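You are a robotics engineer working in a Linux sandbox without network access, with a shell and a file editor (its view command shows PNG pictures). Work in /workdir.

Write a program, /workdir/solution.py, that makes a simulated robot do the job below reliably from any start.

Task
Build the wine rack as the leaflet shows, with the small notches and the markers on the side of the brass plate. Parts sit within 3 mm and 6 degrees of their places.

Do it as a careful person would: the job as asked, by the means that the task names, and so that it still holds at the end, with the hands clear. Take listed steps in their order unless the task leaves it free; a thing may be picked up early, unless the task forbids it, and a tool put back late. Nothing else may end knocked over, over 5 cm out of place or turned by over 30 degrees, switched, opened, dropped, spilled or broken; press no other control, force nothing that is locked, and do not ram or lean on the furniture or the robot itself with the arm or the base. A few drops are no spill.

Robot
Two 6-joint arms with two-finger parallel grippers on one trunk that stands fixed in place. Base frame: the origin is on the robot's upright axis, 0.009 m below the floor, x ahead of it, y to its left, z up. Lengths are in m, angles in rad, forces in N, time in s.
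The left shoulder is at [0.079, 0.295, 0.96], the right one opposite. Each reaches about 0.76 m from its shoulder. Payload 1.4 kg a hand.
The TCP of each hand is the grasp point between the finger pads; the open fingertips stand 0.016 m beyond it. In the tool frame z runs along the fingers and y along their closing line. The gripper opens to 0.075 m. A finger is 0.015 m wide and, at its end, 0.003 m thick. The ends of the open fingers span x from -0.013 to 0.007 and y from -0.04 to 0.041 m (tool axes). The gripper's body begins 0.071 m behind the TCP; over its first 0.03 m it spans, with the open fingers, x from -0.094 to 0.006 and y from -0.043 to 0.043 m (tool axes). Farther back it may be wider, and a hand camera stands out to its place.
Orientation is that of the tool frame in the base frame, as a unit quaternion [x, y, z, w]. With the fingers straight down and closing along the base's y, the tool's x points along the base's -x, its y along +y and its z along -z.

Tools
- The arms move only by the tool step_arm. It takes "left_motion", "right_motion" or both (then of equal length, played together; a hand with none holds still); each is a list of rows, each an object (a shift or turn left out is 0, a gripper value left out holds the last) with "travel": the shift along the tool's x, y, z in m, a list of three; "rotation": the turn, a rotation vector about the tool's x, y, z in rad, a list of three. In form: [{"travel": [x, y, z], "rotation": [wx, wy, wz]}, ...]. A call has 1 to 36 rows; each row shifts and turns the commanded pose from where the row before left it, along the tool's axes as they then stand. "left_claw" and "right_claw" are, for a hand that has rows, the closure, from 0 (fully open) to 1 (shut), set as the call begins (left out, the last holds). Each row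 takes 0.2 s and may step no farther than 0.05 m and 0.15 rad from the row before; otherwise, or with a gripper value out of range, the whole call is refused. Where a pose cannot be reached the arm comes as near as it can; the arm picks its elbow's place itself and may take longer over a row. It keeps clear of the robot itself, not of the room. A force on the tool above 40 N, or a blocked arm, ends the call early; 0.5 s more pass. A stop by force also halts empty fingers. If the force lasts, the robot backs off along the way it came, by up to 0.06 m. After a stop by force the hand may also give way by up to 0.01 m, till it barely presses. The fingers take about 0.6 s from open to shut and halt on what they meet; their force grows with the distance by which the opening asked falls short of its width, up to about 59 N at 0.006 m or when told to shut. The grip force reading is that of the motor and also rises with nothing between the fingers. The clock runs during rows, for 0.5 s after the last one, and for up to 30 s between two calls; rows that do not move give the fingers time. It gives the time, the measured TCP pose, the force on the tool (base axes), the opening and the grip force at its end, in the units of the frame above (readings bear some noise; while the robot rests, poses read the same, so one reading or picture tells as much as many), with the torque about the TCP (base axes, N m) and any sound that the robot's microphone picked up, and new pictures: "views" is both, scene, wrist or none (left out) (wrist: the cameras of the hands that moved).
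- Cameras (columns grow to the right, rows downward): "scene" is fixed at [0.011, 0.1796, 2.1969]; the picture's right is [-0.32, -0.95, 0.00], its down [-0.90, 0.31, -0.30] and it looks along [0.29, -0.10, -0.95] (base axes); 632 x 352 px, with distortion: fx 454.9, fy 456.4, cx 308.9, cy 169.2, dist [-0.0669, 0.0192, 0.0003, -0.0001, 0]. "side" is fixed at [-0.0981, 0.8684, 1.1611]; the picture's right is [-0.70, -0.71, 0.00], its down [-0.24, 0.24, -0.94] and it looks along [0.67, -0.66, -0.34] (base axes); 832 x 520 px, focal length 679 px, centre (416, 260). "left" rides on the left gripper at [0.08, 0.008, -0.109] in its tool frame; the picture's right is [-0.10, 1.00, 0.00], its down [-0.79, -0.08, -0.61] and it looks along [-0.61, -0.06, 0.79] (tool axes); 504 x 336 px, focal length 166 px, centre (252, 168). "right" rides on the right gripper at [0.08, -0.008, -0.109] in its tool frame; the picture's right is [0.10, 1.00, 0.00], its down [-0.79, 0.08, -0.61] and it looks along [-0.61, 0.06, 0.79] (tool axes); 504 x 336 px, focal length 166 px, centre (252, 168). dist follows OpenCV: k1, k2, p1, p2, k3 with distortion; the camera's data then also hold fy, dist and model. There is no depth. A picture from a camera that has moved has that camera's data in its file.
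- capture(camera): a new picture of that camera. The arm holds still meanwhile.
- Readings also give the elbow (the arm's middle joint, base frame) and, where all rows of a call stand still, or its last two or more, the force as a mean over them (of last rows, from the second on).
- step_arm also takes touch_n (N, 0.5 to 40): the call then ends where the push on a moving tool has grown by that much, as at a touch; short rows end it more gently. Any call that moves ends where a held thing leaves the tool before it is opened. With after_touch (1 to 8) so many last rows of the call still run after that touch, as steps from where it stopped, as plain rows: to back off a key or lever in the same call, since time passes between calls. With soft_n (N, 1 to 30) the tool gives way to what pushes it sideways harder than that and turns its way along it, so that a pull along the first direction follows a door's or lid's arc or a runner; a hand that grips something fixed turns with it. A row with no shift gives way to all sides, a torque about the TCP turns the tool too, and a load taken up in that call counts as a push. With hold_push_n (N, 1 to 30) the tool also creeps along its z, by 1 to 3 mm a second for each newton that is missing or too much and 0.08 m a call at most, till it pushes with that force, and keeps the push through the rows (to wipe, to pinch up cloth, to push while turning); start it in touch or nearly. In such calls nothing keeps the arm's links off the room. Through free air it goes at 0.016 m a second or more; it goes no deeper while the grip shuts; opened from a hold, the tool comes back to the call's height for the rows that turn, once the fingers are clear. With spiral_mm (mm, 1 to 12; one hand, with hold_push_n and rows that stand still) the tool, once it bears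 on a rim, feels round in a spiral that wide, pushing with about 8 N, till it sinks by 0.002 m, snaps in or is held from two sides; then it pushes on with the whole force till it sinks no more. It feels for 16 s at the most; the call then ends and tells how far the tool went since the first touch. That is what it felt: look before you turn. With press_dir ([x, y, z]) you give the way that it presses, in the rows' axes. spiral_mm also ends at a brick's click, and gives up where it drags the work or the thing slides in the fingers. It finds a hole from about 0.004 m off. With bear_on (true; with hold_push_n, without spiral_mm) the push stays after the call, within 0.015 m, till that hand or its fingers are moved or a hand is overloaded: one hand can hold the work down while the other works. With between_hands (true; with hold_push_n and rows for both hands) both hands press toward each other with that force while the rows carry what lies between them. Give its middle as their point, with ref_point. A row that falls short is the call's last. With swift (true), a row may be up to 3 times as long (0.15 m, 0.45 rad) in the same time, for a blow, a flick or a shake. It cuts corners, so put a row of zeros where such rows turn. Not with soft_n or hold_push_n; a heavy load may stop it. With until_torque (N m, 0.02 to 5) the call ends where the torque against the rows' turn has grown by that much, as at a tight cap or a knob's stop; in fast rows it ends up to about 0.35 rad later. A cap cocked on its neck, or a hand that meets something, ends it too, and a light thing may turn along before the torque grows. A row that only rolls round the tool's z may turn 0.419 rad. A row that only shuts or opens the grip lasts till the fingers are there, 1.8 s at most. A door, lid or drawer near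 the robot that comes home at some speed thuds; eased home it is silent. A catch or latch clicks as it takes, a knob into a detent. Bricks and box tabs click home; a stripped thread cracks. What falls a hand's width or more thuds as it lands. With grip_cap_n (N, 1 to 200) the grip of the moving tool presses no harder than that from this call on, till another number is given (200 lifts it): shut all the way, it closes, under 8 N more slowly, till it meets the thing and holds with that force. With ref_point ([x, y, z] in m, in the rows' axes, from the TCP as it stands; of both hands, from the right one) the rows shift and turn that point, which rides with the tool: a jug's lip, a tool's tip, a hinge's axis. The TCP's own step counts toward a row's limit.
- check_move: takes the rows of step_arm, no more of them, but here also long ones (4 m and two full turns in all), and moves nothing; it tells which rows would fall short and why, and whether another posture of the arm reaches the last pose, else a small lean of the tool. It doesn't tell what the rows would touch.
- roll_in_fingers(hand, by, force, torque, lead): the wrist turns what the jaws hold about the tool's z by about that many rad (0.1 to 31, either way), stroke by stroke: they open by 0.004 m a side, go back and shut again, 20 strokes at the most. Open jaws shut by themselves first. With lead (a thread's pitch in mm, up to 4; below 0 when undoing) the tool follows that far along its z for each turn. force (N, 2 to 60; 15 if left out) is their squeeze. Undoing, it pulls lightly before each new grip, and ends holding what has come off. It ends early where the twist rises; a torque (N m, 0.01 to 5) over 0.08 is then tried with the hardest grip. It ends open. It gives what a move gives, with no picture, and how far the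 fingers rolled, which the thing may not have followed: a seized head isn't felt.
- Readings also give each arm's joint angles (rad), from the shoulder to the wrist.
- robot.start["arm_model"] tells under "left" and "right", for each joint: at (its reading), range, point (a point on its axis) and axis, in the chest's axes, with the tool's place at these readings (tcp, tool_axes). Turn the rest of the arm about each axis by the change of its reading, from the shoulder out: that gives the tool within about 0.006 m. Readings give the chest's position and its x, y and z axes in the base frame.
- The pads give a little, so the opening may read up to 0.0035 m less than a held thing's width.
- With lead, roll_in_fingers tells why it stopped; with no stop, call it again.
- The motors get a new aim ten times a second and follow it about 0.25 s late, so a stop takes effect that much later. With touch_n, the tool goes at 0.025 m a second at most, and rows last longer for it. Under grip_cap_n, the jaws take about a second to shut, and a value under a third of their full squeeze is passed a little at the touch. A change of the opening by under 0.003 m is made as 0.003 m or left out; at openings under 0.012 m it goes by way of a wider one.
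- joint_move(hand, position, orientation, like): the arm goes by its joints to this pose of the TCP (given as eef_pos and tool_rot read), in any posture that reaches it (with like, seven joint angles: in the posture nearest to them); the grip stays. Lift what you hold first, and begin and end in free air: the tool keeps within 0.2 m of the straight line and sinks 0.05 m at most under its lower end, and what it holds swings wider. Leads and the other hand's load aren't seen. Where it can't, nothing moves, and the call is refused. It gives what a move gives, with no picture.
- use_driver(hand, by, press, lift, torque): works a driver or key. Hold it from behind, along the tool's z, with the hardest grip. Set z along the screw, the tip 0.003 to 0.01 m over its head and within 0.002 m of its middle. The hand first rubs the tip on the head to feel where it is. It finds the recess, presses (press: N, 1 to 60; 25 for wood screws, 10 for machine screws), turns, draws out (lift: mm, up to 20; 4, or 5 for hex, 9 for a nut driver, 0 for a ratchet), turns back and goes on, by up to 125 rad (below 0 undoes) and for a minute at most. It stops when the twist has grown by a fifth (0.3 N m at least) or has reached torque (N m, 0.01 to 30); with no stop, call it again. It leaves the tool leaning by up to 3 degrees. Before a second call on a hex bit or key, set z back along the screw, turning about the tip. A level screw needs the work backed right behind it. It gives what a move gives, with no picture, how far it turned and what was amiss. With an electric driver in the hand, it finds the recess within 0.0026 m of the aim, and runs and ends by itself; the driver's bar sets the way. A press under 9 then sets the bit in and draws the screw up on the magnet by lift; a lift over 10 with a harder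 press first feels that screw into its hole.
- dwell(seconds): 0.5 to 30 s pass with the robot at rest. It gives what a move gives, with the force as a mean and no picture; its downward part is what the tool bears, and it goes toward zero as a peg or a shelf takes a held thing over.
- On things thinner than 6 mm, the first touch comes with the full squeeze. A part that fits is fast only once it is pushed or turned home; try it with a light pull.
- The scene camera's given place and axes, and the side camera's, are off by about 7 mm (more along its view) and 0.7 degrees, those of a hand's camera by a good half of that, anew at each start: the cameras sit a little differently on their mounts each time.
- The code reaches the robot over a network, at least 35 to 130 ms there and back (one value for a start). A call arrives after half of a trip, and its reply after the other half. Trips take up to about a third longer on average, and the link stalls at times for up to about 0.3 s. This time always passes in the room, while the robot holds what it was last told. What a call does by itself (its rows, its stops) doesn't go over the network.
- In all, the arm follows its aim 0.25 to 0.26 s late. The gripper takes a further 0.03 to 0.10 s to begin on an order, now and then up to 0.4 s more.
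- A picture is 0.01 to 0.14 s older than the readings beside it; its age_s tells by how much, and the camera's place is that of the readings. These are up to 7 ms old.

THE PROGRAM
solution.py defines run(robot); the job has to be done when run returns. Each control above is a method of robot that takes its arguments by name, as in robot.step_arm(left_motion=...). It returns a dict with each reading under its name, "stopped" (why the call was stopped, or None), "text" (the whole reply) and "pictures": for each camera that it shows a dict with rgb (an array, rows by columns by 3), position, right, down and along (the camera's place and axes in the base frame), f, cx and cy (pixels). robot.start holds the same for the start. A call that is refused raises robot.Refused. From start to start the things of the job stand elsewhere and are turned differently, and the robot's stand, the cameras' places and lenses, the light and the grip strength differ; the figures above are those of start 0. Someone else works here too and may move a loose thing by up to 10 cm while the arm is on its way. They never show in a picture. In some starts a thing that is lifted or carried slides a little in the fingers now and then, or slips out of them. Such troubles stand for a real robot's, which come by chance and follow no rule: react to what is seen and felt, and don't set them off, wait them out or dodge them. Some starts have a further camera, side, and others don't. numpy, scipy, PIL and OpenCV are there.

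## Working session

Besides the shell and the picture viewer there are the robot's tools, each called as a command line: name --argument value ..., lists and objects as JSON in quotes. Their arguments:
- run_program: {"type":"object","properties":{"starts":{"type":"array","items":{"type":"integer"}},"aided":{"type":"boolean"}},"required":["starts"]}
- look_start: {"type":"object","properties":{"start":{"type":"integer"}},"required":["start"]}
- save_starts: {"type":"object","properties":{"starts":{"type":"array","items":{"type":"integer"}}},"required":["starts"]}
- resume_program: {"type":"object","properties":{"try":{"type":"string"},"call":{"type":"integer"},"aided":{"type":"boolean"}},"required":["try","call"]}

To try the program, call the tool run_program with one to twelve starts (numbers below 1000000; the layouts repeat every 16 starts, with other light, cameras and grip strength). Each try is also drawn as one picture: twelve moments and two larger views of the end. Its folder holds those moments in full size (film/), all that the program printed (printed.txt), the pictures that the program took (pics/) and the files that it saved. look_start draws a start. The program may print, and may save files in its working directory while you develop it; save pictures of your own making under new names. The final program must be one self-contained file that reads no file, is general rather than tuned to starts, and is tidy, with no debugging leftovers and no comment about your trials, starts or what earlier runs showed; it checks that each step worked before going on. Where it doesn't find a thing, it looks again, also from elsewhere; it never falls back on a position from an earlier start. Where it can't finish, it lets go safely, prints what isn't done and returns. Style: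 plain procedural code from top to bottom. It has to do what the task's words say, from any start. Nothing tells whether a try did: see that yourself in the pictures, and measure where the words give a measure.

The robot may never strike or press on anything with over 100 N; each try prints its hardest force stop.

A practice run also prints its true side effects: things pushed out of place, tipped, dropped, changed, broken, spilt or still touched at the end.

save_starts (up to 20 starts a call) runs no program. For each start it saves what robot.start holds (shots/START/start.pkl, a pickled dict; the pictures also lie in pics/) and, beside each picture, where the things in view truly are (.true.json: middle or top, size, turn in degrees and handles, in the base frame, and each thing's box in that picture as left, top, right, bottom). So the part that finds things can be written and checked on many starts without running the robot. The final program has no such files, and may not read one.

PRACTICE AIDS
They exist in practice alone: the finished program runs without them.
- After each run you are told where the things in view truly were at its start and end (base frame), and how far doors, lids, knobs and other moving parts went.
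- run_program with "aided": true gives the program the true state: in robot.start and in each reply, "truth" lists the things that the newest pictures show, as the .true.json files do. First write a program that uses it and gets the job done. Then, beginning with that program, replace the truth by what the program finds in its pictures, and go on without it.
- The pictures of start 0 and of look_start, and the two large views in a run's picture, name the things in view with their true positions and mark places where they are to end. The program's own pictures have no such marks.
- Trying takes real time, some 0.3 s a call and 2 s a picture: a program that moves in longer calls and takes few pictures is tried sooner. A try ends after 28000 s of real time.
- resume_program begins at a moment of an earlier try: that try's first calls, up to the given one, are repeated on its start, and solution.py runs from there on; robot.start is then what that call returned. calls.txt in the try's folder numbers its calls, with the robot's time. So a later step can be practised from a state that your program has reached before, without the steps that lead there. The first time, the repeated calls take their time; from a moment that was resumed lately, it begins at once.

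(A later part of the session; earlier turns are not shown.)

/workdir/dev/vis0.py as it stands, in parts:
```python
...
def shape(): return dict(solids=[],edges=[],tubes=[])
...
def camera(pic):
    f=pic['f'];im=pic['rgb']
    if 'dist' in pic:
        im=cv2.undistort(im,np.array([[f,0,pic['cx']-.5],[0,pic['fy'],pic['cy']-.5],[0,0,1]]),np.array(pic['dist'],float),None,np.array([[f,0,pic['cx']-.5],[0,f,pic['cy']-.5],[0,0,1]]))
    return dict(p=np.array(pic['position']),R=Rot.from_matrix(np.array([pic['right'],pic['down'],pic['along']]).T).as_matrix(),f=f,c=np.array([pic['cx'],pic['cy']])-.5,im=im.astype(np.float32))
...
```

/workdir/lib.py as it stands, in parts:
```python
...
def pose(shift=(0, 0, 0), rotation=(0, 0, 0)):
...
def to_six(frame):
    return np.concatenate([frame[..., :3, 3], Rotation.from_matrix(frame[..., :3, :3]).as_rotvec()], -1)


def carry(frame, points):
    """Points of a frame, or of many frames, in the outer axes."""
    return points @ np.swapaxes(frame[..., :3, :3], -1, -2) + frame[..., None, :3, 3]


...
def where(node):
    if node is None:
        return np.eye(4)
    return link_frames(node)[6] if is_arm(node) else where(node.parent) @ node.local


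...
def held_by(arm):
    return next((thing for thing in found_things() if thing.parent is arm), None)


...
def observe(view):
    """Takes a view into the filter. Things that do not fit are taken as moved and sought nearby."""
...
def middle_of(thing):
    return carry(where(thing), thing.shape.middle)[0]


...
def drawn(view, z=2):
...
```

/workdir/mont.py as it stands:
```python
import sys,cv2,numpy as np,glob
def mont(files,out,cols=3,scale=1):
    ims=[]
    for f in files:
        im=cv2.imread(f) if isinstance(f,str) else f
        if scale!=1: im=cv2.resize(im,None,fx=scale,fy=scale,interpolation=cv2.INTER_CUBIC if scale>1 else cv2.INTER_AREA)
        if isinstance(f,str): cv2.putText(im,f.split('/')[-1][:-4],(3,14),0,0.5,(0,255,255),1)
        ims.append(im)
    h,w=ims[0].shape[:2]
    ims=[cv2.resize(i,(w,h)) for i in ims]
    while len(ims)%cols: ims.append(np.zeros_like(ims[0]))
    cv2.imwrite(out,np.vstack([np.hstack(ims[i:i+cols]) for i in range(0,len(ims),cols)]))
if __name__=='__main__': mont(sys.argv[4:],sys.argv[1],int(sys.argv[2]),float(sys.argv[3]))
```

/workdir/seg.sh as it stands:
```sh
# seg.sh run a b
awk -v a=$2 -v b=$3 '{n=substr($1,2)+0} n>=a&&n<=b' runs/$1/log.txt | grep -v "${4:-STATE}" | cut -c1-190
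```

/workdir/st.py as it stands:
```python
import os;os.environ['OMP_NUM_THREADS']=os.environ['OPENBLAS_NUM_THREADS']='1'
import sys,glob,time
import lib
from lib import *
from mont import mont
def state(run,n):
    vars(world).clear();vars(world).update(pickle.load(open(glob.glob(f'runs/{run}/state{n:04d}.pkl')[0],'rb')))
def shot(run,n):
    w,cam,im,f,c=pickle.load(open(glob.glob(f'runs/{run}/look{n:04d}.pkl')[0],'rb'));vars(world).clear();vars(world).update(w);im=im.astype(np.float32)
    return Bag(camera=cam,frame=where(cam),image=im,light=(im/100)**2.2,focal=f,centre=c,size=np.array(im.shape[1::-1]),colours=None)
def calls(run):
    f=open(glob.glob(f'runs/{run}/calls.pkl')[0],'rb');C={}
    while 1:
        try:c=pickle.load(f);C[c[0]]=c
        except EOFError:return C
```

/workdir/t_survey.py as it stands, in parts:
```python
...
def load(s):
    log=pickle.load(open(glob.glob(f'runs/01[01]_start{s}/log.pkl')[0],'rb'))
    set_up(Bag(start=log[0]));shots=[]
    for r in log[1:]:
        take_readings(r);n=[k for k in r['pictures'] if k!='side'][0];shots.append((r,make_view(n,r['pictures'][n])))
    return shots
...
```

```bash
cd /workdir && g(){ sh seg.sh 018_start$1 $2 $3 "settle\|STATE" | grep -E "doubt|SEEK|FAILED" | cut -c1-170; echo; }; g 34 395 402; g 39 585 592; g 20 206 213; g 26 105 139; g 25 704 711; g 39 700 708; g 34 151 156
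```

```text
[396]   doubt 0 ['red18 o-4 s12 m0.31 t0.01']
[396]   doubt 1 ['red18 o1 s13 m0.16 t0.02']
[396]   doubt 2 ['red18 o0 s8 m0.27 t0.01']
[401]   doubt 0 ['red18 o-6 s24 m0.54 t0.13']
[401]   doubt 1 ['red18 o1 s22 m0.40 t0.24']
[401]   doubt 2 ['red18 o0 s8 m0.51 t0.85']
[401] SEEK red18 True

[591]   doubt 0 ['red18 o-2 s18 m0.38 t0.24']
[591]   doubt 1 ['red18 o0 s18 m0.55 t0.16']
[591]   doubt 2 ['red18 o0 s10 m0.45 t0.44']
[591] SEEK red18 True

[206]   doubt 0 ['base0 o-7 s160 m0.03 t0.50']
[206]   doubt 1 ['base0 o13 s148 m0.28 t0.52']
[206]   doubt 2 ['base0 o0 s144 m0.36 t0.64']
[211]   doubt 0 ['base0 o-6 s134 m0.07 t0.44']
[211]   doubt 1 ['base0 o12 s140 m0.19 t0.44']
[211]   doubt 2 ['base0 o2 s171 m0.26 t0.50']
[212] FAILED post10
[212] SEEK base0 True

[108]   doubt 0 ['base0 o-5 s31 m0.37 t0.39', 'bott7 o-6 s42 m0.43 t0.09']
[108]   doubt 1 ['base0 o-1 s38 m0.33 t0.35', 'bott7 o1 s31 m0.24 t0.53']
[108]   doubt 2 ['base0 o-0 s35 m0.34 t0.33', 'bott7 o1 s70 m0.17 t0.05']
[111]   doubt 0 ['base0 o-5 s26 m0.11 t0.20', 'bott3 o-6 s82 m0.46 t0.35']
[111]   doubt 1 ['base0 o-1 s23 m0.12 t0.24', 'bott3 o1 s58 m0.21 t0.64']
[111]   doubt 2 ['base0 o-0 s26 m0.12 t0.24', 'bott3 o-0 s57 m0.16 t0.54']
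[112] FAILED post14
[112] SEEK base0 True
[118]   doubt 0 ['bott3 o60 s4 m0.08 t0.95', 'neck5 o-3 s12 m0.40 t0.53']
[118]   doubt 1 ['neck5 o-0 s13 m0.37 t0.53']
[118]   doubt 2 ['neck5 o0 s14 m0.39 t0.63']
[121]   doubt 0 ['neck5 o0 s10 m0.23 t0.16']
[121]   doubt 1 ['neck5 o5 s8 m0.19 t0.43']
[121]   doubt 2 ['neck5 o0 s11 m0.24 t0.53']
[122] FAILED post14
[122] SEEK neck5 True
[130]   doubt 0 ['bott3 o1 s77 m0.17 t0.18']
[130]   doubt 1 ['bott3 o0 s77 m0.19 t0.54']
[130]   doubt 2 ['bott3 o0 s57 m0.20 t0.81']
[131] FAILED post14
[131] SEEK bott3 True
[134]   doubt 0 ['bott3 o19 s134 m0.55 t0.70', 'red18 o-5 s17 m0.35 t0.49']
[134]   doubt 1 ['red18 o0 s16 m0.20 t0.33']
[134]   doubt 2 ['red18 o-0 s18 m0.29 t0.22']
[137]   doubt 0 ['bott3 o-6 s43 m0.42 t0.07']
[137]   doubt 1 ['bott3 o4 s55 m0.36 t0.49']
[137]   doubt 2 ['bott3 o3 s128 m0.33 t0.45']
[138] FAILED post14
[138] SEEK bott3 True

[706]   doubt 0 ['base0 o2 s99 m0.44 t0.38']
[706]   doubt 1 ['base0 o-1 s100 m0.46 t0.38']
[706]   doubt 2 ['base0 o-0 s100 m0.47 t0.38']
[709]   doubt 0 ['base0 o-0 s40 m0.36 t0.07']
[709]   doubt 1 ['base0 o-1 s39 m0.44 t0.10']
[709]   doubt 2 ['base0 o-0 s39 m0.45 t0.10']
[710] FAILED post11
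[710] SEEK base0 True

[703]   doubt 0 ['base0 o-3 s30 m0.32 t0.46']
[703]   doubt 1 ['base0 o-1 s30 m0.32 t0.43']
[703]   doubt 2 ['base0 o0 s30 m0.30 t0.35']
[706]   doubt 0 ['base0 o-4 s17 m0.38 t0.27']
[706]   doubt 1 ['base0 o-1 s17 m0.31 t0.33']
[706]   doubt 2 ['base0 o-0 s17 m0.33 t0.30']
[707] FAILED neck4
[707] SEEK base0 True

[154]   doubt 0 ['blue20 o-6 s45 m0.13 t0.02']
[154]   doubt 1 ['blue20 o11 s52 m0.09 t0.10']
[154]   doubt 2 ['blue20 o1 s33 m0.54 t0.73']
[155] FAILED blue20
[155] SEEK blue20 True
```

```bash
cd /workdir && r=runs/018_start; python3 mont.py v/a.png 3 0.62 ${r}34/look0401.jpg ${r}39/look0591.jpg ${r}20/look0206.jpg ${r}26/look0108.jpg ${r}26/look0111.jpg ${r}26/look0130.jpg ${r}25/look0706.jpg ${r}39/look0703.jpg ${r}34/look0154.jpg
```

```text
(no output)
```

View /workdir/v/a.png

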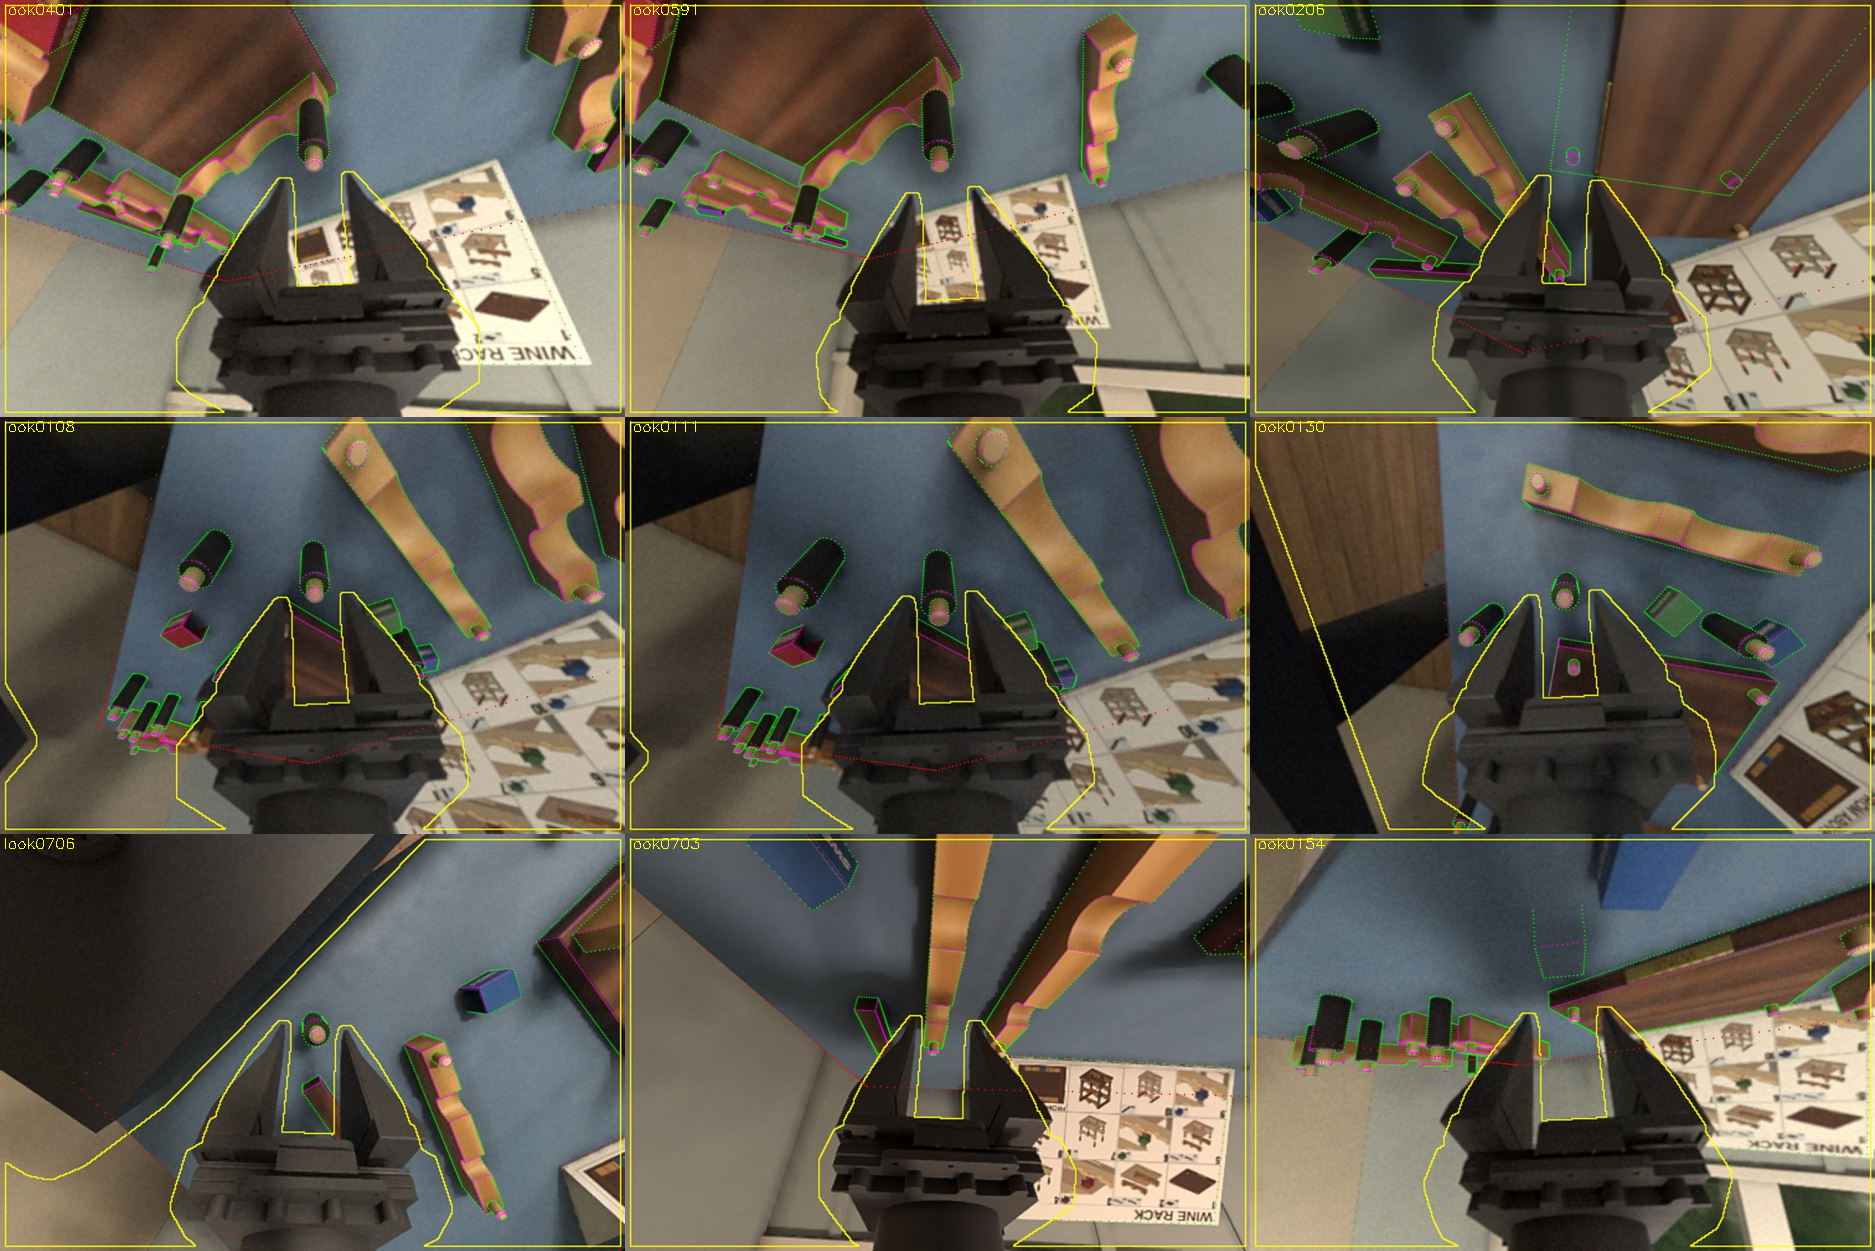

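```bash
cd /workdir && sh seg.sh 018_start31 780 830 "settle\|STATE" | cut -c1-150; r=runs/018_start; python3 mont.py v/a.png 3 0.62 ${r}31/look0793.jpg ${r}31/look0796.jpg ${r}31/look0802.jpg ${r}34/look0797.jpg ${r}34/look0800.jpg ${r}34/look0806.jpg; sh seg.sh 018_start25 232 264 "settle\|STATE" | cut -c1-150;
```

```text
[780] MOUNTED bott7 [ 0.3  0.2 -0.   2.2  2.3 -0. ] 0.7844
[780] MOVE neck4 right slot 1.3 [0.317 0.072 0.964]
[789] grip neck4 0.0235
[792]    held neck4 s64 m0.73 t0.87 [13.6 -0.2 22.9] [-0.527  0.013 -0.85 ]
[796]   doubt 0 ['neck4 o-9 s36 m0.19 t0.36']
[796]   doubt 1 ['neck4 o1 s42 m0.53 t0.70']
[796]   doubt 2 ['neck3 o-2 s32 m0.11 t0.72', 'neck4 o1 s35 m0.31 t0.81', 'gree19 o-3 s35 m0.09 t0.00']
[796]   doubt 3 ['neck3 o0 s0 m0.00 t0.00', 'gree19 o0 s0 m0.00 t0.00']
[796]    held neck4 s36 m0.18 t0.37 [13.6 -0.2 22.9] [-0.527  0.013 -0.85 ]
[796] FAILED neck4
[796] ASIDE neck4
[798]   doubt 0 ['neck4 o-10 s38 m0.23 t0.37']
[798]   doubt 1 ['neck4 o3 s52 m0.47 t0.76']
[798]   doubt 2 ['neck4 o0 s69 m0.37 t0.72']
[798]    held neck4 s38 m0.21 t0.37 [13.6 -0.2 22.9] [-0.527  0.013 -0.85 ]
[802]   doubt 0 ['neck4 o-9 s63 m0.16 t0.33']
[802]    held neck4 s64 m0.77 t0.90 [16.9 -0.2 31.6] [-0.5    0.011 -0.866]
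[805] down -0.963
[810] MOVE neck4 right slot 1.228 [0.317 0.073 0.964]
[818] grip neck4 0.0235
[821]    held neck4 s67 m0.64 t0.87 [13.5  0.2 23.4] [-0.53  -0.001 -0.848]
[824]   doubt 0 ['neck4 o-5 s35 m0.24 t0.42']
[824]   doubt 1 ['neck4 o0 s54 m0.43 t0.83']
[824]   doubt 2 ['neck4 o-0 s52 m0.44 t0.79']
[824]    held neck4 s37 m0.22 t0.42 [13.5  0.2 23.6] [-0.53  -0.001 -0.848]
[824] FAILED neck4
[824] ASIDE neck4
[826]   doubt 0 ['neck4 o-3 s36 m0.17 t0.42']
[826]   doubt 1 ['neck4 o0 s50 m0.51 t0.82']
[826]   doubt 2 ['neck3 o-0 s31 m0.20 t0.71', 'neck4 o1 s41 m0.34 t0.86', 'gree19 o0 s28 m0.16 t0.00']
[826]   doubt 3 ['neck3 o0 s0 m0.00 t0.00', 'gree19 o0 s0 m0.00 t0.00']
[826]    held neck4 s38 m0.19 t0.44 [13.5  0.2 23.6] [-0.53  -0.001 -0.848]
[829]   doubt 0 ['neck4 o-11 s67 m0.25 t0.32']
[829]    held neck4 s70 m0.63 t0.82 [13.3  0.2 31.7] [-0.518  0.002 -0.855]
[233]    held neck2 s64 m0.46 t0.51 [ 8.9  0.1 29. ] [-0.278 -0.    -0.96 ]
[236]    held neck2 s61 m0.50 t0.48 [ 8.8  0.  29.2] [-0.29   0.002 -0.957]
[248] above [ 0.6 -0.1 17.8  2.1  1.9 -3.7]
[250] nodded [ 0.8 -0.4 10.6 -2.9 -3.3 -3.3]
[251] pressed 3 [-0.3 -0.1  5.4  4.1 -3.1 -1.8]
[254]    held neck2 s63 m0.49 t0.55 [ 9.  -0.1 29. ] [-0.302  0.006 -0.953]
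[254] pressed 6 [ 0.  -0.   5.   3.2 -8.8 -3.1]
[257]    held neck2 s61 m0.50 t0.53 [ 9.4 -0.2 28.8] [-0.313  0.008 -0.95 ]
[257] pressed 10 [ 0.   0.   4.9  2.7 -7.2 -3.8]
[260]    held neck2 s62 m0.48 t0.56 [ 9.7 -0.2 28.4] [-0.325  0.009 -0.946]
[260] pressed 15 [-0.1 -0.   4.7 -1.  -5.1 -4.4]
[263]    held neck2 s62 m0.48 t0.56 [10.1 -0.2 28.3] [-0.334  0.01  -0.942]
[263] pressed 20 [-0.1  0.   4.   4.6 -3.8 -3.2]
[264] FAILED neck2
[264] ASIDE neck2[ WARN:0@0.006] global loadsave.cpp:275 findDecoder imread_('runs/018_start31/look0793.jpg'): can't open/read file: check file path/integrity
Traceback (most recent call last):
  File "/workdir/mont.py", line 13, in <module>
    if __name__=='__main__': mont(sys.argv[4:],sys.argv[1],int(sys.argv[2]),float(sys.argv[3]))
                             ~~~~^^^^^^^^^^^^^^^^^^^^^^^^^^^^^^^^^^^^^^^^^^^^^^^^^^^^^^^^^^^^^^
  File "/workdir/mont.py", line 6, in mont
    if scale!=1: im=cv2.resize(im,None,fx=scale,fy=scale,interpolation=cv2.INTER_CUBIC if scale>1 else cv2.INTER_AREA)
                    ~~~~~~~~~~^^^^^^^^^^^^^^^^^^^^^^^^^^^^^^^^^^^^^^^^^^^^^^^^^^^^^^^^^^^^^^^^^^^^^^^^^^^^^^^^^^^^^^^^
cv2.error: OpenCV(4.12.0) /io/opencv/modules/imgproc/src/resize.cpp:4208: error: (-215:Assertion failed) !ssize.empty() in function 'resize'
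```

View /workdir/v/a.png

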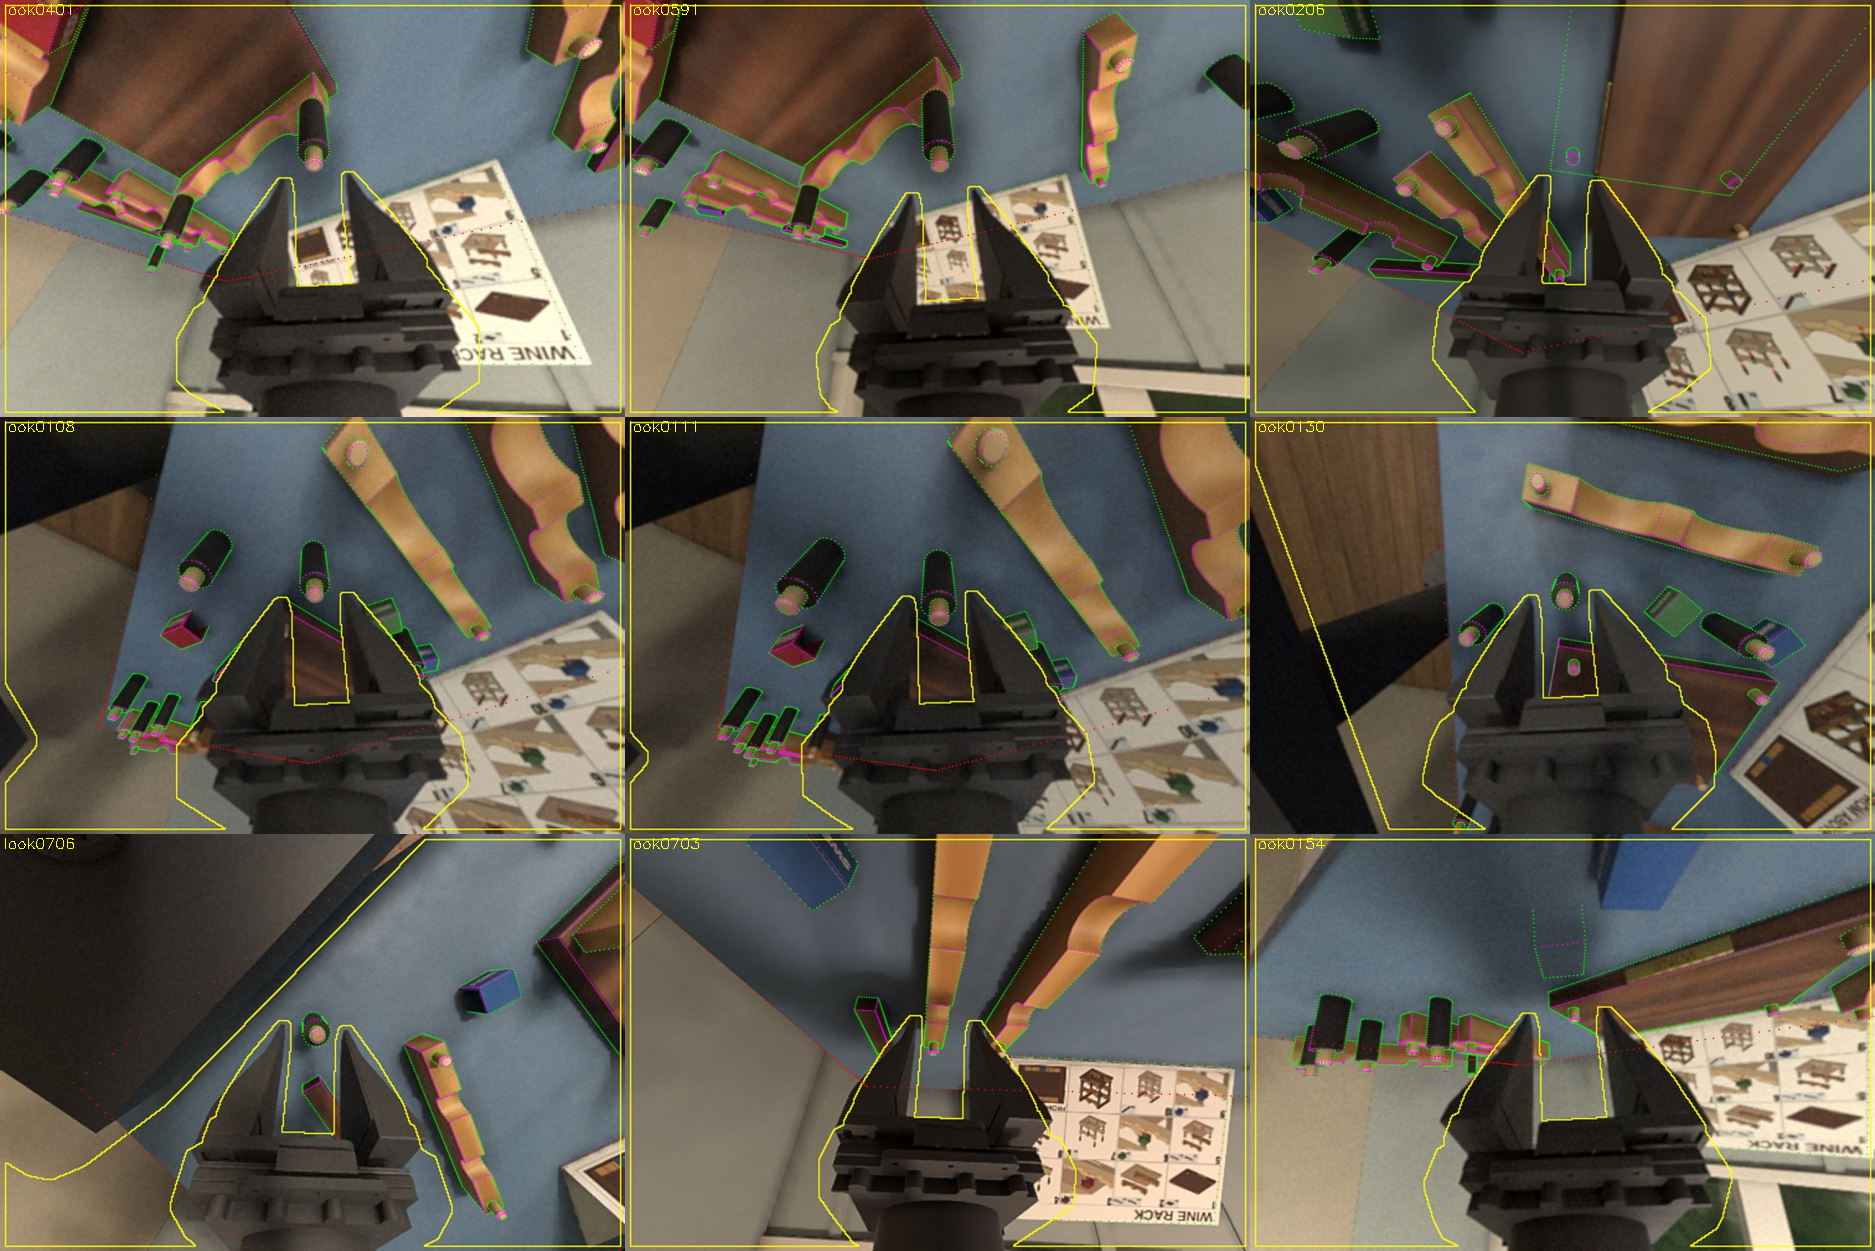

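```bash
cd /workdir && nproc && cat > t_held.py <<'EOF'
from st import *
import re,collections
from multiprocessing import Pool
def cases():
    out=collections.defaultdict(list)
    for d in sorted(glob.glob('runs/018_start*')):
        if '29' in d: continue
        for seg in open(d+'/log.txt').read().split(' MOVE ')[1:]:
            if 'MOUNTED' not in seg or 'BLOCKED' in seg or 'FAILED' in seg: continue
            H=re.findall(r'\[(\d+)\]    held ([a-z]+)\d+ s\d+ m\S+ t\S+ \[(.*?)\]',seg)
            P=np.array([h[2].split() for h in H],float)
            if np.ptp(P,axis=0).max()<1.2:
                k=H[0][1];k='mark' if k in('red','gree','blue') else k
                out[k]+=[(d[5:],int(h[0])) for h in H[1:3]]
    return out
def one(a):
    k,run,n,slide=a;rng=np.random.default_rng(n)
    v=shot(run,n);arm=v.camera.parent;p=held_by(arm);upgrade();ref=p.local.copy()
    if slide:
        down=-where(arm)[2,:3];ang=np.arctan2(down[0],down[2])+rng.normal()*.4;s=rng.uniform(.003,.009)
        p.local=inv(pose([s*np.sin(ang),0,s*np.cos(ang)],Y*rng.normal()*.03))@ref
    t=time.process_time();observe(v);t=time.process_time()-t
    e=np.outer((-.9,.9),X)*p.shape.high
    return k,slide,1000*norm(carry(p.local,e)-carry(ref,e),axis=1).max(),p.amiss,t,run,n
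def upgrade(): pass
if __name__=='__main__':
    C=cases();N=int(sys.argv[1]);J=[(k,*c,s) for k,v in C.items() if len(sys.argv)<3 or k in sys.argv[2:] for c in v[::max(1,len(v)//N)|1][:N] for s in (0,1)]
    R=Pool(os.cpu_count()).map(one,J,4)
    for k in C:
        for s in (0,1):
            r=[x for x in R if x[:2]==(k,s)]
            if r: e=np.array([x[2] for x in r]);a=np.array([x[3] for x in r]);print(k,'slid' if s else 'same',len(r),'ok',(e<1.5).sum(),'med',round(np.median(e),2),'bad-noticed',((e>=1.5)&a).sum(),'bad-unnoticed',((e>=1.5)&~a).sum(),'>3mm',((e>=3)&~a).sum(),'ok-amiss',((e<1.5)&a).sum(),'t',round(np.mean([x[4] for x in r]),2),[(x[5][-2:],x[6],round(x[2])) for x in r if x[2]>=1.5][:4])
EOF
time python3 t_held.py 40
```

```text
2
bott same 40 ok 40 med 0.32 bad-noticed 0 bad-unnoticed 0 >3mm 0 ok-amiss 0 t 0.19 []
bott slid 40 ok 18 med 3.19 bad-noticed 3 bad-unnoticed 19 >3mm 17 ok-amiss 0 t 0.34 [('19', 182, 8), ('19', 649, 9), ('20', 834, 20), ('20', 838, 3)]
neck same 40 ok 40 med 0.29 bad-noticed 0 bad-unnoticed 0 >3mm 0 ok-amiss 0 t 0.22 []
neck slid 40 ok 10 med 5.5 bad-noticed 7 bad-unnoticed 23 >3mm 20 ok-amiss 0 t 0.45 [('19', 212, 9), ('19', 215, 5), ('19', 467, 2), ('19', 678, 9)]
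mark same 38 ok 38 med 0.21 bad-noticed 0 bad-unnoticed 0 >3mm 0 ok-amiss 0 t 0.19 []
mark slid 38 ok 2 med 7.09 bad-noticed 0 bad-unnoticed 36 >3mm 35 ok-amiss 0 t 0.23 [('19', 245, 7), ('19', 280, 7), ('19', 710, 19), ('20', 438, 8)]
post same 35 ok 35 med 0.24 bad-noticed 0 bad-unnoticed 0 >3mm 0 ok-amiss 0 t 0.31 []
post slid 35 ok 4 med 5.33 bad-noticed 0 bad-unnoticed 31 >3mm 26 ok-amiss 0 t 0.37 [('19', 312, 2), ('19', 375, 9), ('19', 560, 3), ('19', 622, 5)]
top same 32 ok 32 med 0.27 bad-noticed 0 bad-unnoticed 0 >3mm 0 ok-amiss 0 t 0.25 []
top slid 32 ok 16 med 1.9 bad-noticed 2 bad-unnoticed 14 >3mm 9 ok-amiss 0 t 0.5 [('19', 832, 7), ('20', 1050, 13), ('20', 1053, 5), ('20', 1105, 9)]
real	0m57.512s
user	1m49.389s
sys	0m4.015s
```

```bash
cd /workdir && cat > t2.py <<'EOF'
from st import *
ims=[]
for s,n in [(19,245),(19,280),(19,710),(28,237),(19,312),(19,375),(19,560),(19,622),(20,1050),(19,832),(19,212),(19,678)]:
    f=sorted(glob.glob(f'runs/018_start{s}/look*.pkl'),key=lambda f:abs(int(f[-8:-4])-n))[0]
    v=shot(f'018_start{s}',int(f[-8:-4]));observe(v);im=drawn(v,3)[0:690,510:990]
    ims.append(np.clip(255*(im/255)**.7,0,255).astype(np.uint8))
mont(ims,'v/a.png',6,.66)
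EOF
python3 t2.py
```

```text
(no output)
```

View /workdir/v/a.png

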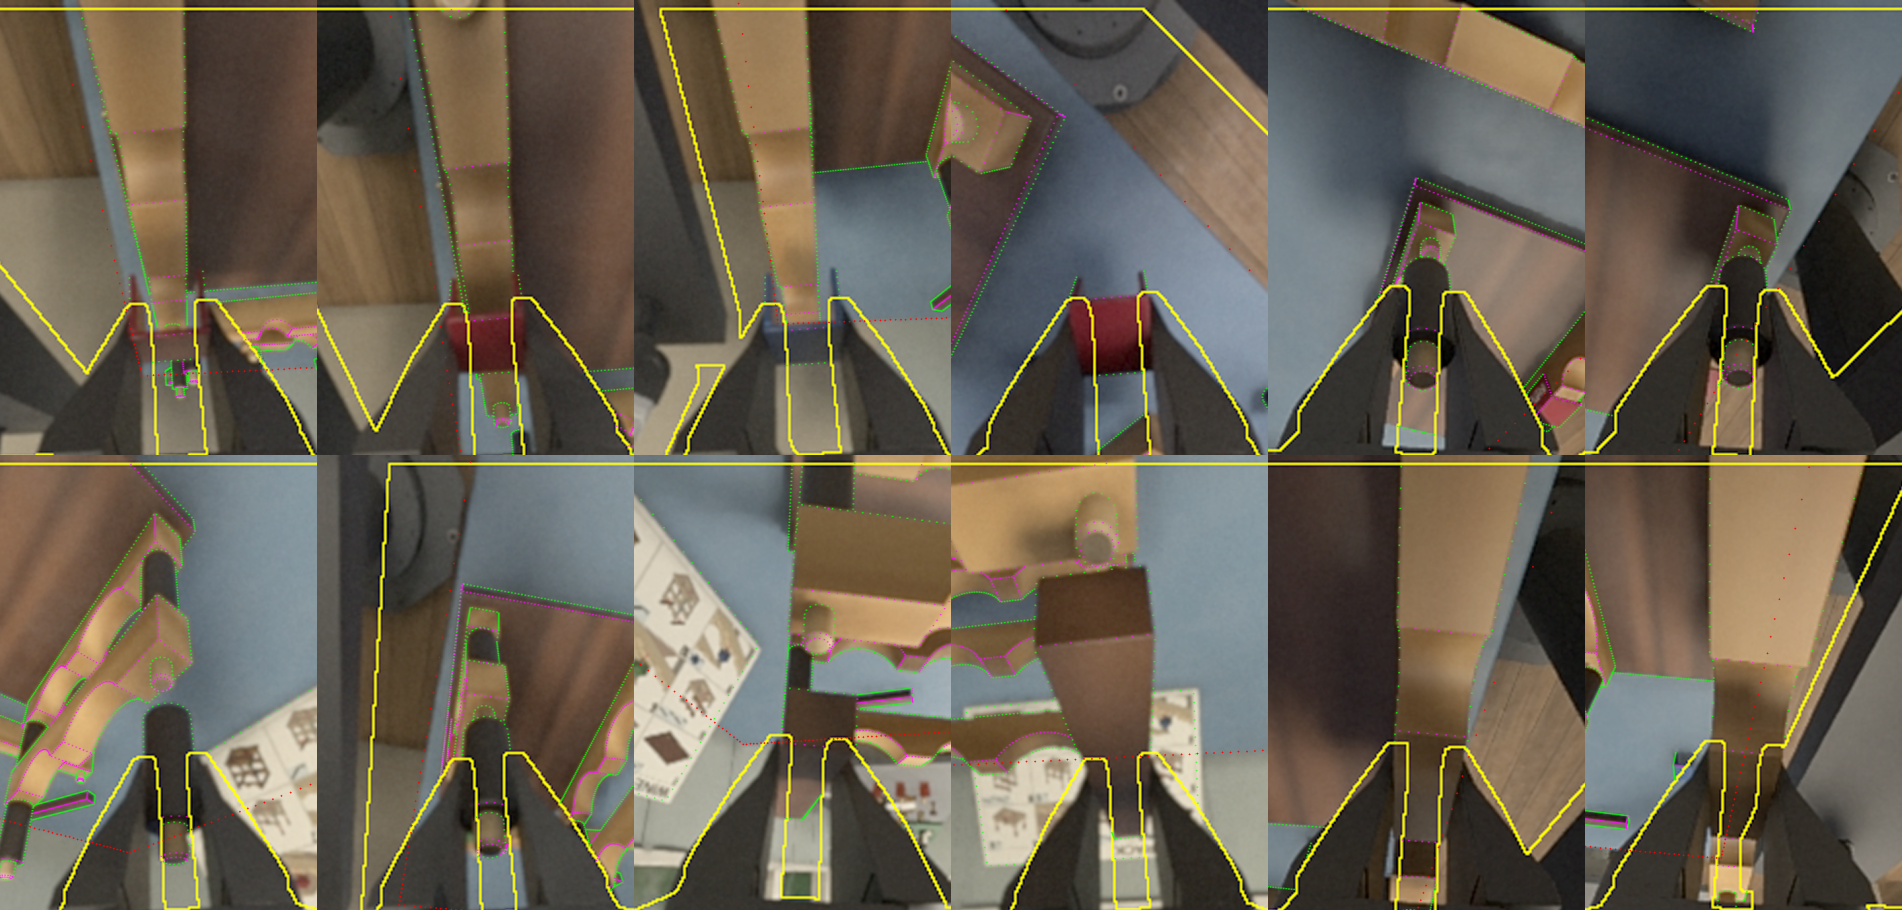

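```bash
cd /workdir && cat > t_slip2.py <<'EOF'
from st import *
import re
from multiprocessing import Pool
def one(d):
    run=d[5:];C=calls(run);out=[];cnt=0
    for seg in open(d+'/log.txt').read().split(' MOVE ')[1:]:
        H=re.findall(r'\[(\d+)\]    held ([a-z]+)\d+ s\d+ m(\S+) t\S+ \[(.*?)\]',seg);last=None;cnt+=bool(H)
        for h in H:
            n=int(h[0]);w=pickle.load(open(f'{d}/look{n:04d}.pkl','rb'));vars(world).update(w[0]);arm=w[1].parent
            if arm is None or not held_by(arm): continue
            p=held_by(arm);T=where(arm);tr=C[n][4].get('truth') or []
            key=p.kind.split()[0];c=[x for x in tr if key in x['name'] and norm(np.array(x['centre'])-middle_of(p))<.025]
            if not c: continue
            loc=carry(inv(T),np.array(c[0]['centre']))[0];down=-T[2,:3]
            if last is not None:
                dl=loc-last[0];same=norm(to_six(inv(last[1])@T)[3:])<.1
                if (norm(dl[[0,2]])>.0025 if same else dl@down>.003): out.append(f"{n} {h[1]} {'S' if same else 'T'} d{np.round(1000*dl[[0,2]],1)} dn{round(np.degrees(np.arctan2(down[0],down[2])))} tilt{last[2]}>{c[0].get('tilt')}")
            last=loc,T,c[0].get('tilt')
    return run,cnt,out
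if __name__=='__main__':
    for r,c,o in Pool(2).map(one,[d for a in sys.argv[1:] for d in sorted(glob.glob(f'runs/{a}_start*'))]): print(r,c,len(o),' | '.join(o[:9]))
EOF
python3 t_slip2.py 017 018 | sed 's/  */ /g'
```

```text
multiprocessing.pool.RemoteTraceback: 
"""
Traceback (most recent call last):
  File "/workdir/t_slip2.py", line 9, in one
    n=int(h[0]);w=pickle.load(open(f'{d}/look{n:04d}.pkl','rb'));vars(world).update(w[0]);arm=w[1].parent
                              ~~~~^^^^^^^^^^^^^^^^^^^^^^^^^^^^^
FileNotFoundError: [Errno 2] No such file or directory: 'runs/017_start17/look1001.pkl'
"""

The above exception was the direct cause of the following exception:

Traceback (most recent call last):
  File "/workdir/t_slip2.py", line 21, in <module>
    for r,c,o in Pool(2).map(one,[d for a in sys.argv[1:] for d in sorted(glob.glob(f'runs/{a}_start*'))]): print(r,c,len(o),' | '.join(o[:9]))
                 ~~~~~~~~~~~^^^^^^^^^^^^^^^^^^^^^^^^^^^^^^^^^^^^^^^^^^^^^^^^^^^^^^^^^^^^^^^^^^^^^^^^^^^^^^
FileNotFoundError: [Errno 2] No such file or directory: 'runs/017_start17/look1001.pkl'
```

```bash
cd /workdir && sed -i "s/            n=int(h\[0\]);w=/            n=int(h[0])\n            if not os.path.exists(f'{d}\/look{n:04d}.pkl'): continue\n            w=/" t_slip2.py && python3 t_slip2.py 017 018 | sed 's/  */ /g' | grep -v start29; df -h /workdir | tail -1
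```

```text
017_start16 28 1 77 neck S d[-1.1 -2.5] dn39 tilt2>1
017_start17 95 1 333 post S d[ 1.8 -1.8] dn0 tilt0>0
017_start18 33 7 200 bott S d[-1.7 2.7] dn32 tilt1>0 | 209 bott S d[ 0.6 -3. ] dn32 tilt0>0 | 649 bott S d[-1.5 2.3] dn32 tilt1>1 | 660 bott S d[-1.5 -2.1] dn32 tilt1>0 | 905 bott T d[-2.2 4.5] dn-33 tilt1>4 | 908 bott S d[-0.4 -7.1] dn-32 tilt4>0 | 915 bott S d[ 3.4 -0.1] dn-32 tilt0>0
017_start21 37 9 192 bott S d[-0.4 -2.5] dn24 tilt0>0 | 259 red S d[-0.4 2.5] dn14 tilt2>2 | 446 red S d[1.5 2.4] dn20 tilt4>4 | 482 red S d[-1.8 2. ] dn-1 tilt1>1 | 521 red S d[-0.5 2.5] dn7 tilt1>1 | 560 red S d[-2.8 2.7] dn-8 tilt0>0 | 608 red S d[0.9 2.8] dn24 tilt0>1 | 817 bott S d[-0.9 3.2] dn32 tilt0>0 | 824 bott S d[-1.3 -3. ] dn32 tilt0>0
017_start23 29 1 794 bott S d[ 2.4 -0.8] dn-32 tilt1>1
017_start24 23 4 176 bott T d[3.4 5.3] dn31 tilt2>1 | 220 neck T d[-1.4 7.1] dn0 tilt0>1 | 320 post S d[ 1.3 -2.2] dn8 tilt1>0 | 512 post S d[-2.7 -0.6] dn41 tilt1>1
018_start19 24 1 191 bott S d[ 0.2 -2.6] dn23 tilt0>0
018_start20 32 2 355 bott S d[-2.5 -1.2] dn39 tilt1>0 | 605 bott S d[-2. -1.8] dn40 tilt1>0
018_start22 26 5 195 bott S d[-1.8 -1.9] dn32 tilt0>0 | 376 post S d[-2.3 -1. ] dn40 tilt1>1 | 461 post S d[2.8 0.3] dn1 tilt0>1 | 628 post S d[-2.9 -2.1] dn55 tilt1>0 | 735 bott S d[-1.4 -2.4] dn39 tilt1>3
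018_start25 28 5 203 bott S d[-1.7 2.2] dn24 tilt1>1 | 233 neck T d[8.3 4.9] dn16 tilt1>1 | 266 neck S d[1. 3.1] dn20 tilt0>1 | 484 bott S d[-1.5 2.2] dn24 tilt0>0 | 794 bott T d[5.5 2.1] dn40 tilt1>1
018_start26 28 2 466 red S d[-0.4 3.6] dn-1 tilt2>2 | 684 post S d[-2.3 -1.4] dn40 tilt1>0
018_start27 33 7 76 bott T d[-0.2 9. ] dn34 tilt2>6 | 201 bott S d[3.9 5. ] dn40 tilt0>0 | 213 bott S d[1.5 2.9] dn40 tilt0>0 | 252 neck S d[0.8 4.3] dn15 tilt0>0 | 287 red S d[ 2.8 -0.3] dn25 tilt1>3 | 539 gree S d[ 1.1 -2.5] dn24 tilt11>3 | 723 bott S d[ 2.5 -0.1] dn-36 tilt0>0
018_start28 23 1 554 post S d[ 2.6 -0.8] dn-23 tilt1>0
018_start30 19 3 350 red S d[-3.3 -1.2] dn36 tilt11>12 | 418 post S d[-2. -2.] dn22 tilt0>1 | 688 post S d[2.8 0.7] dn-16 tilt1>1
018_start31 34 2 301 red S d[-2.6 0.7] dn13 tilt3>3 | 654 post S d[-2.6 -1. ] dn40 tilt1>0
018_start34 31 3 738 bott T d[-0. 7.3] dn40 tilt2>1 | 800 neck T d[ 9. -2.7] dn39 tilt2>1 | 859 neck T d[7.6 1.5] dn31 tilt2>1
018_start39 37 9 279 neck T d[8.8 1. ] dn23 tilt1>0 | 290 neck S d[-1.2 -2.5] dn23 tilt1>0 | 388 red S d[ 2. -2.4] dn15 tilt1>1 | 683 bott S d[-2.6 2.1] dn40 tilt1>1 | 810 post S d[-1.9 -1.9] dn40 tilt1>0 | 839 post S d[-1.5 -2.3] dn24 tilt1>1 | 894 gree S d[ 2.6 -0.9] dn25 tilt1>1 | 1019 bott S d[2.6 0.5] dn-29 tilt1>1 | 1027 bott S d[-0.2 -3.3] dn-30 tilt1>0
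/dev/vda        252G   12G   70G  15% /
```

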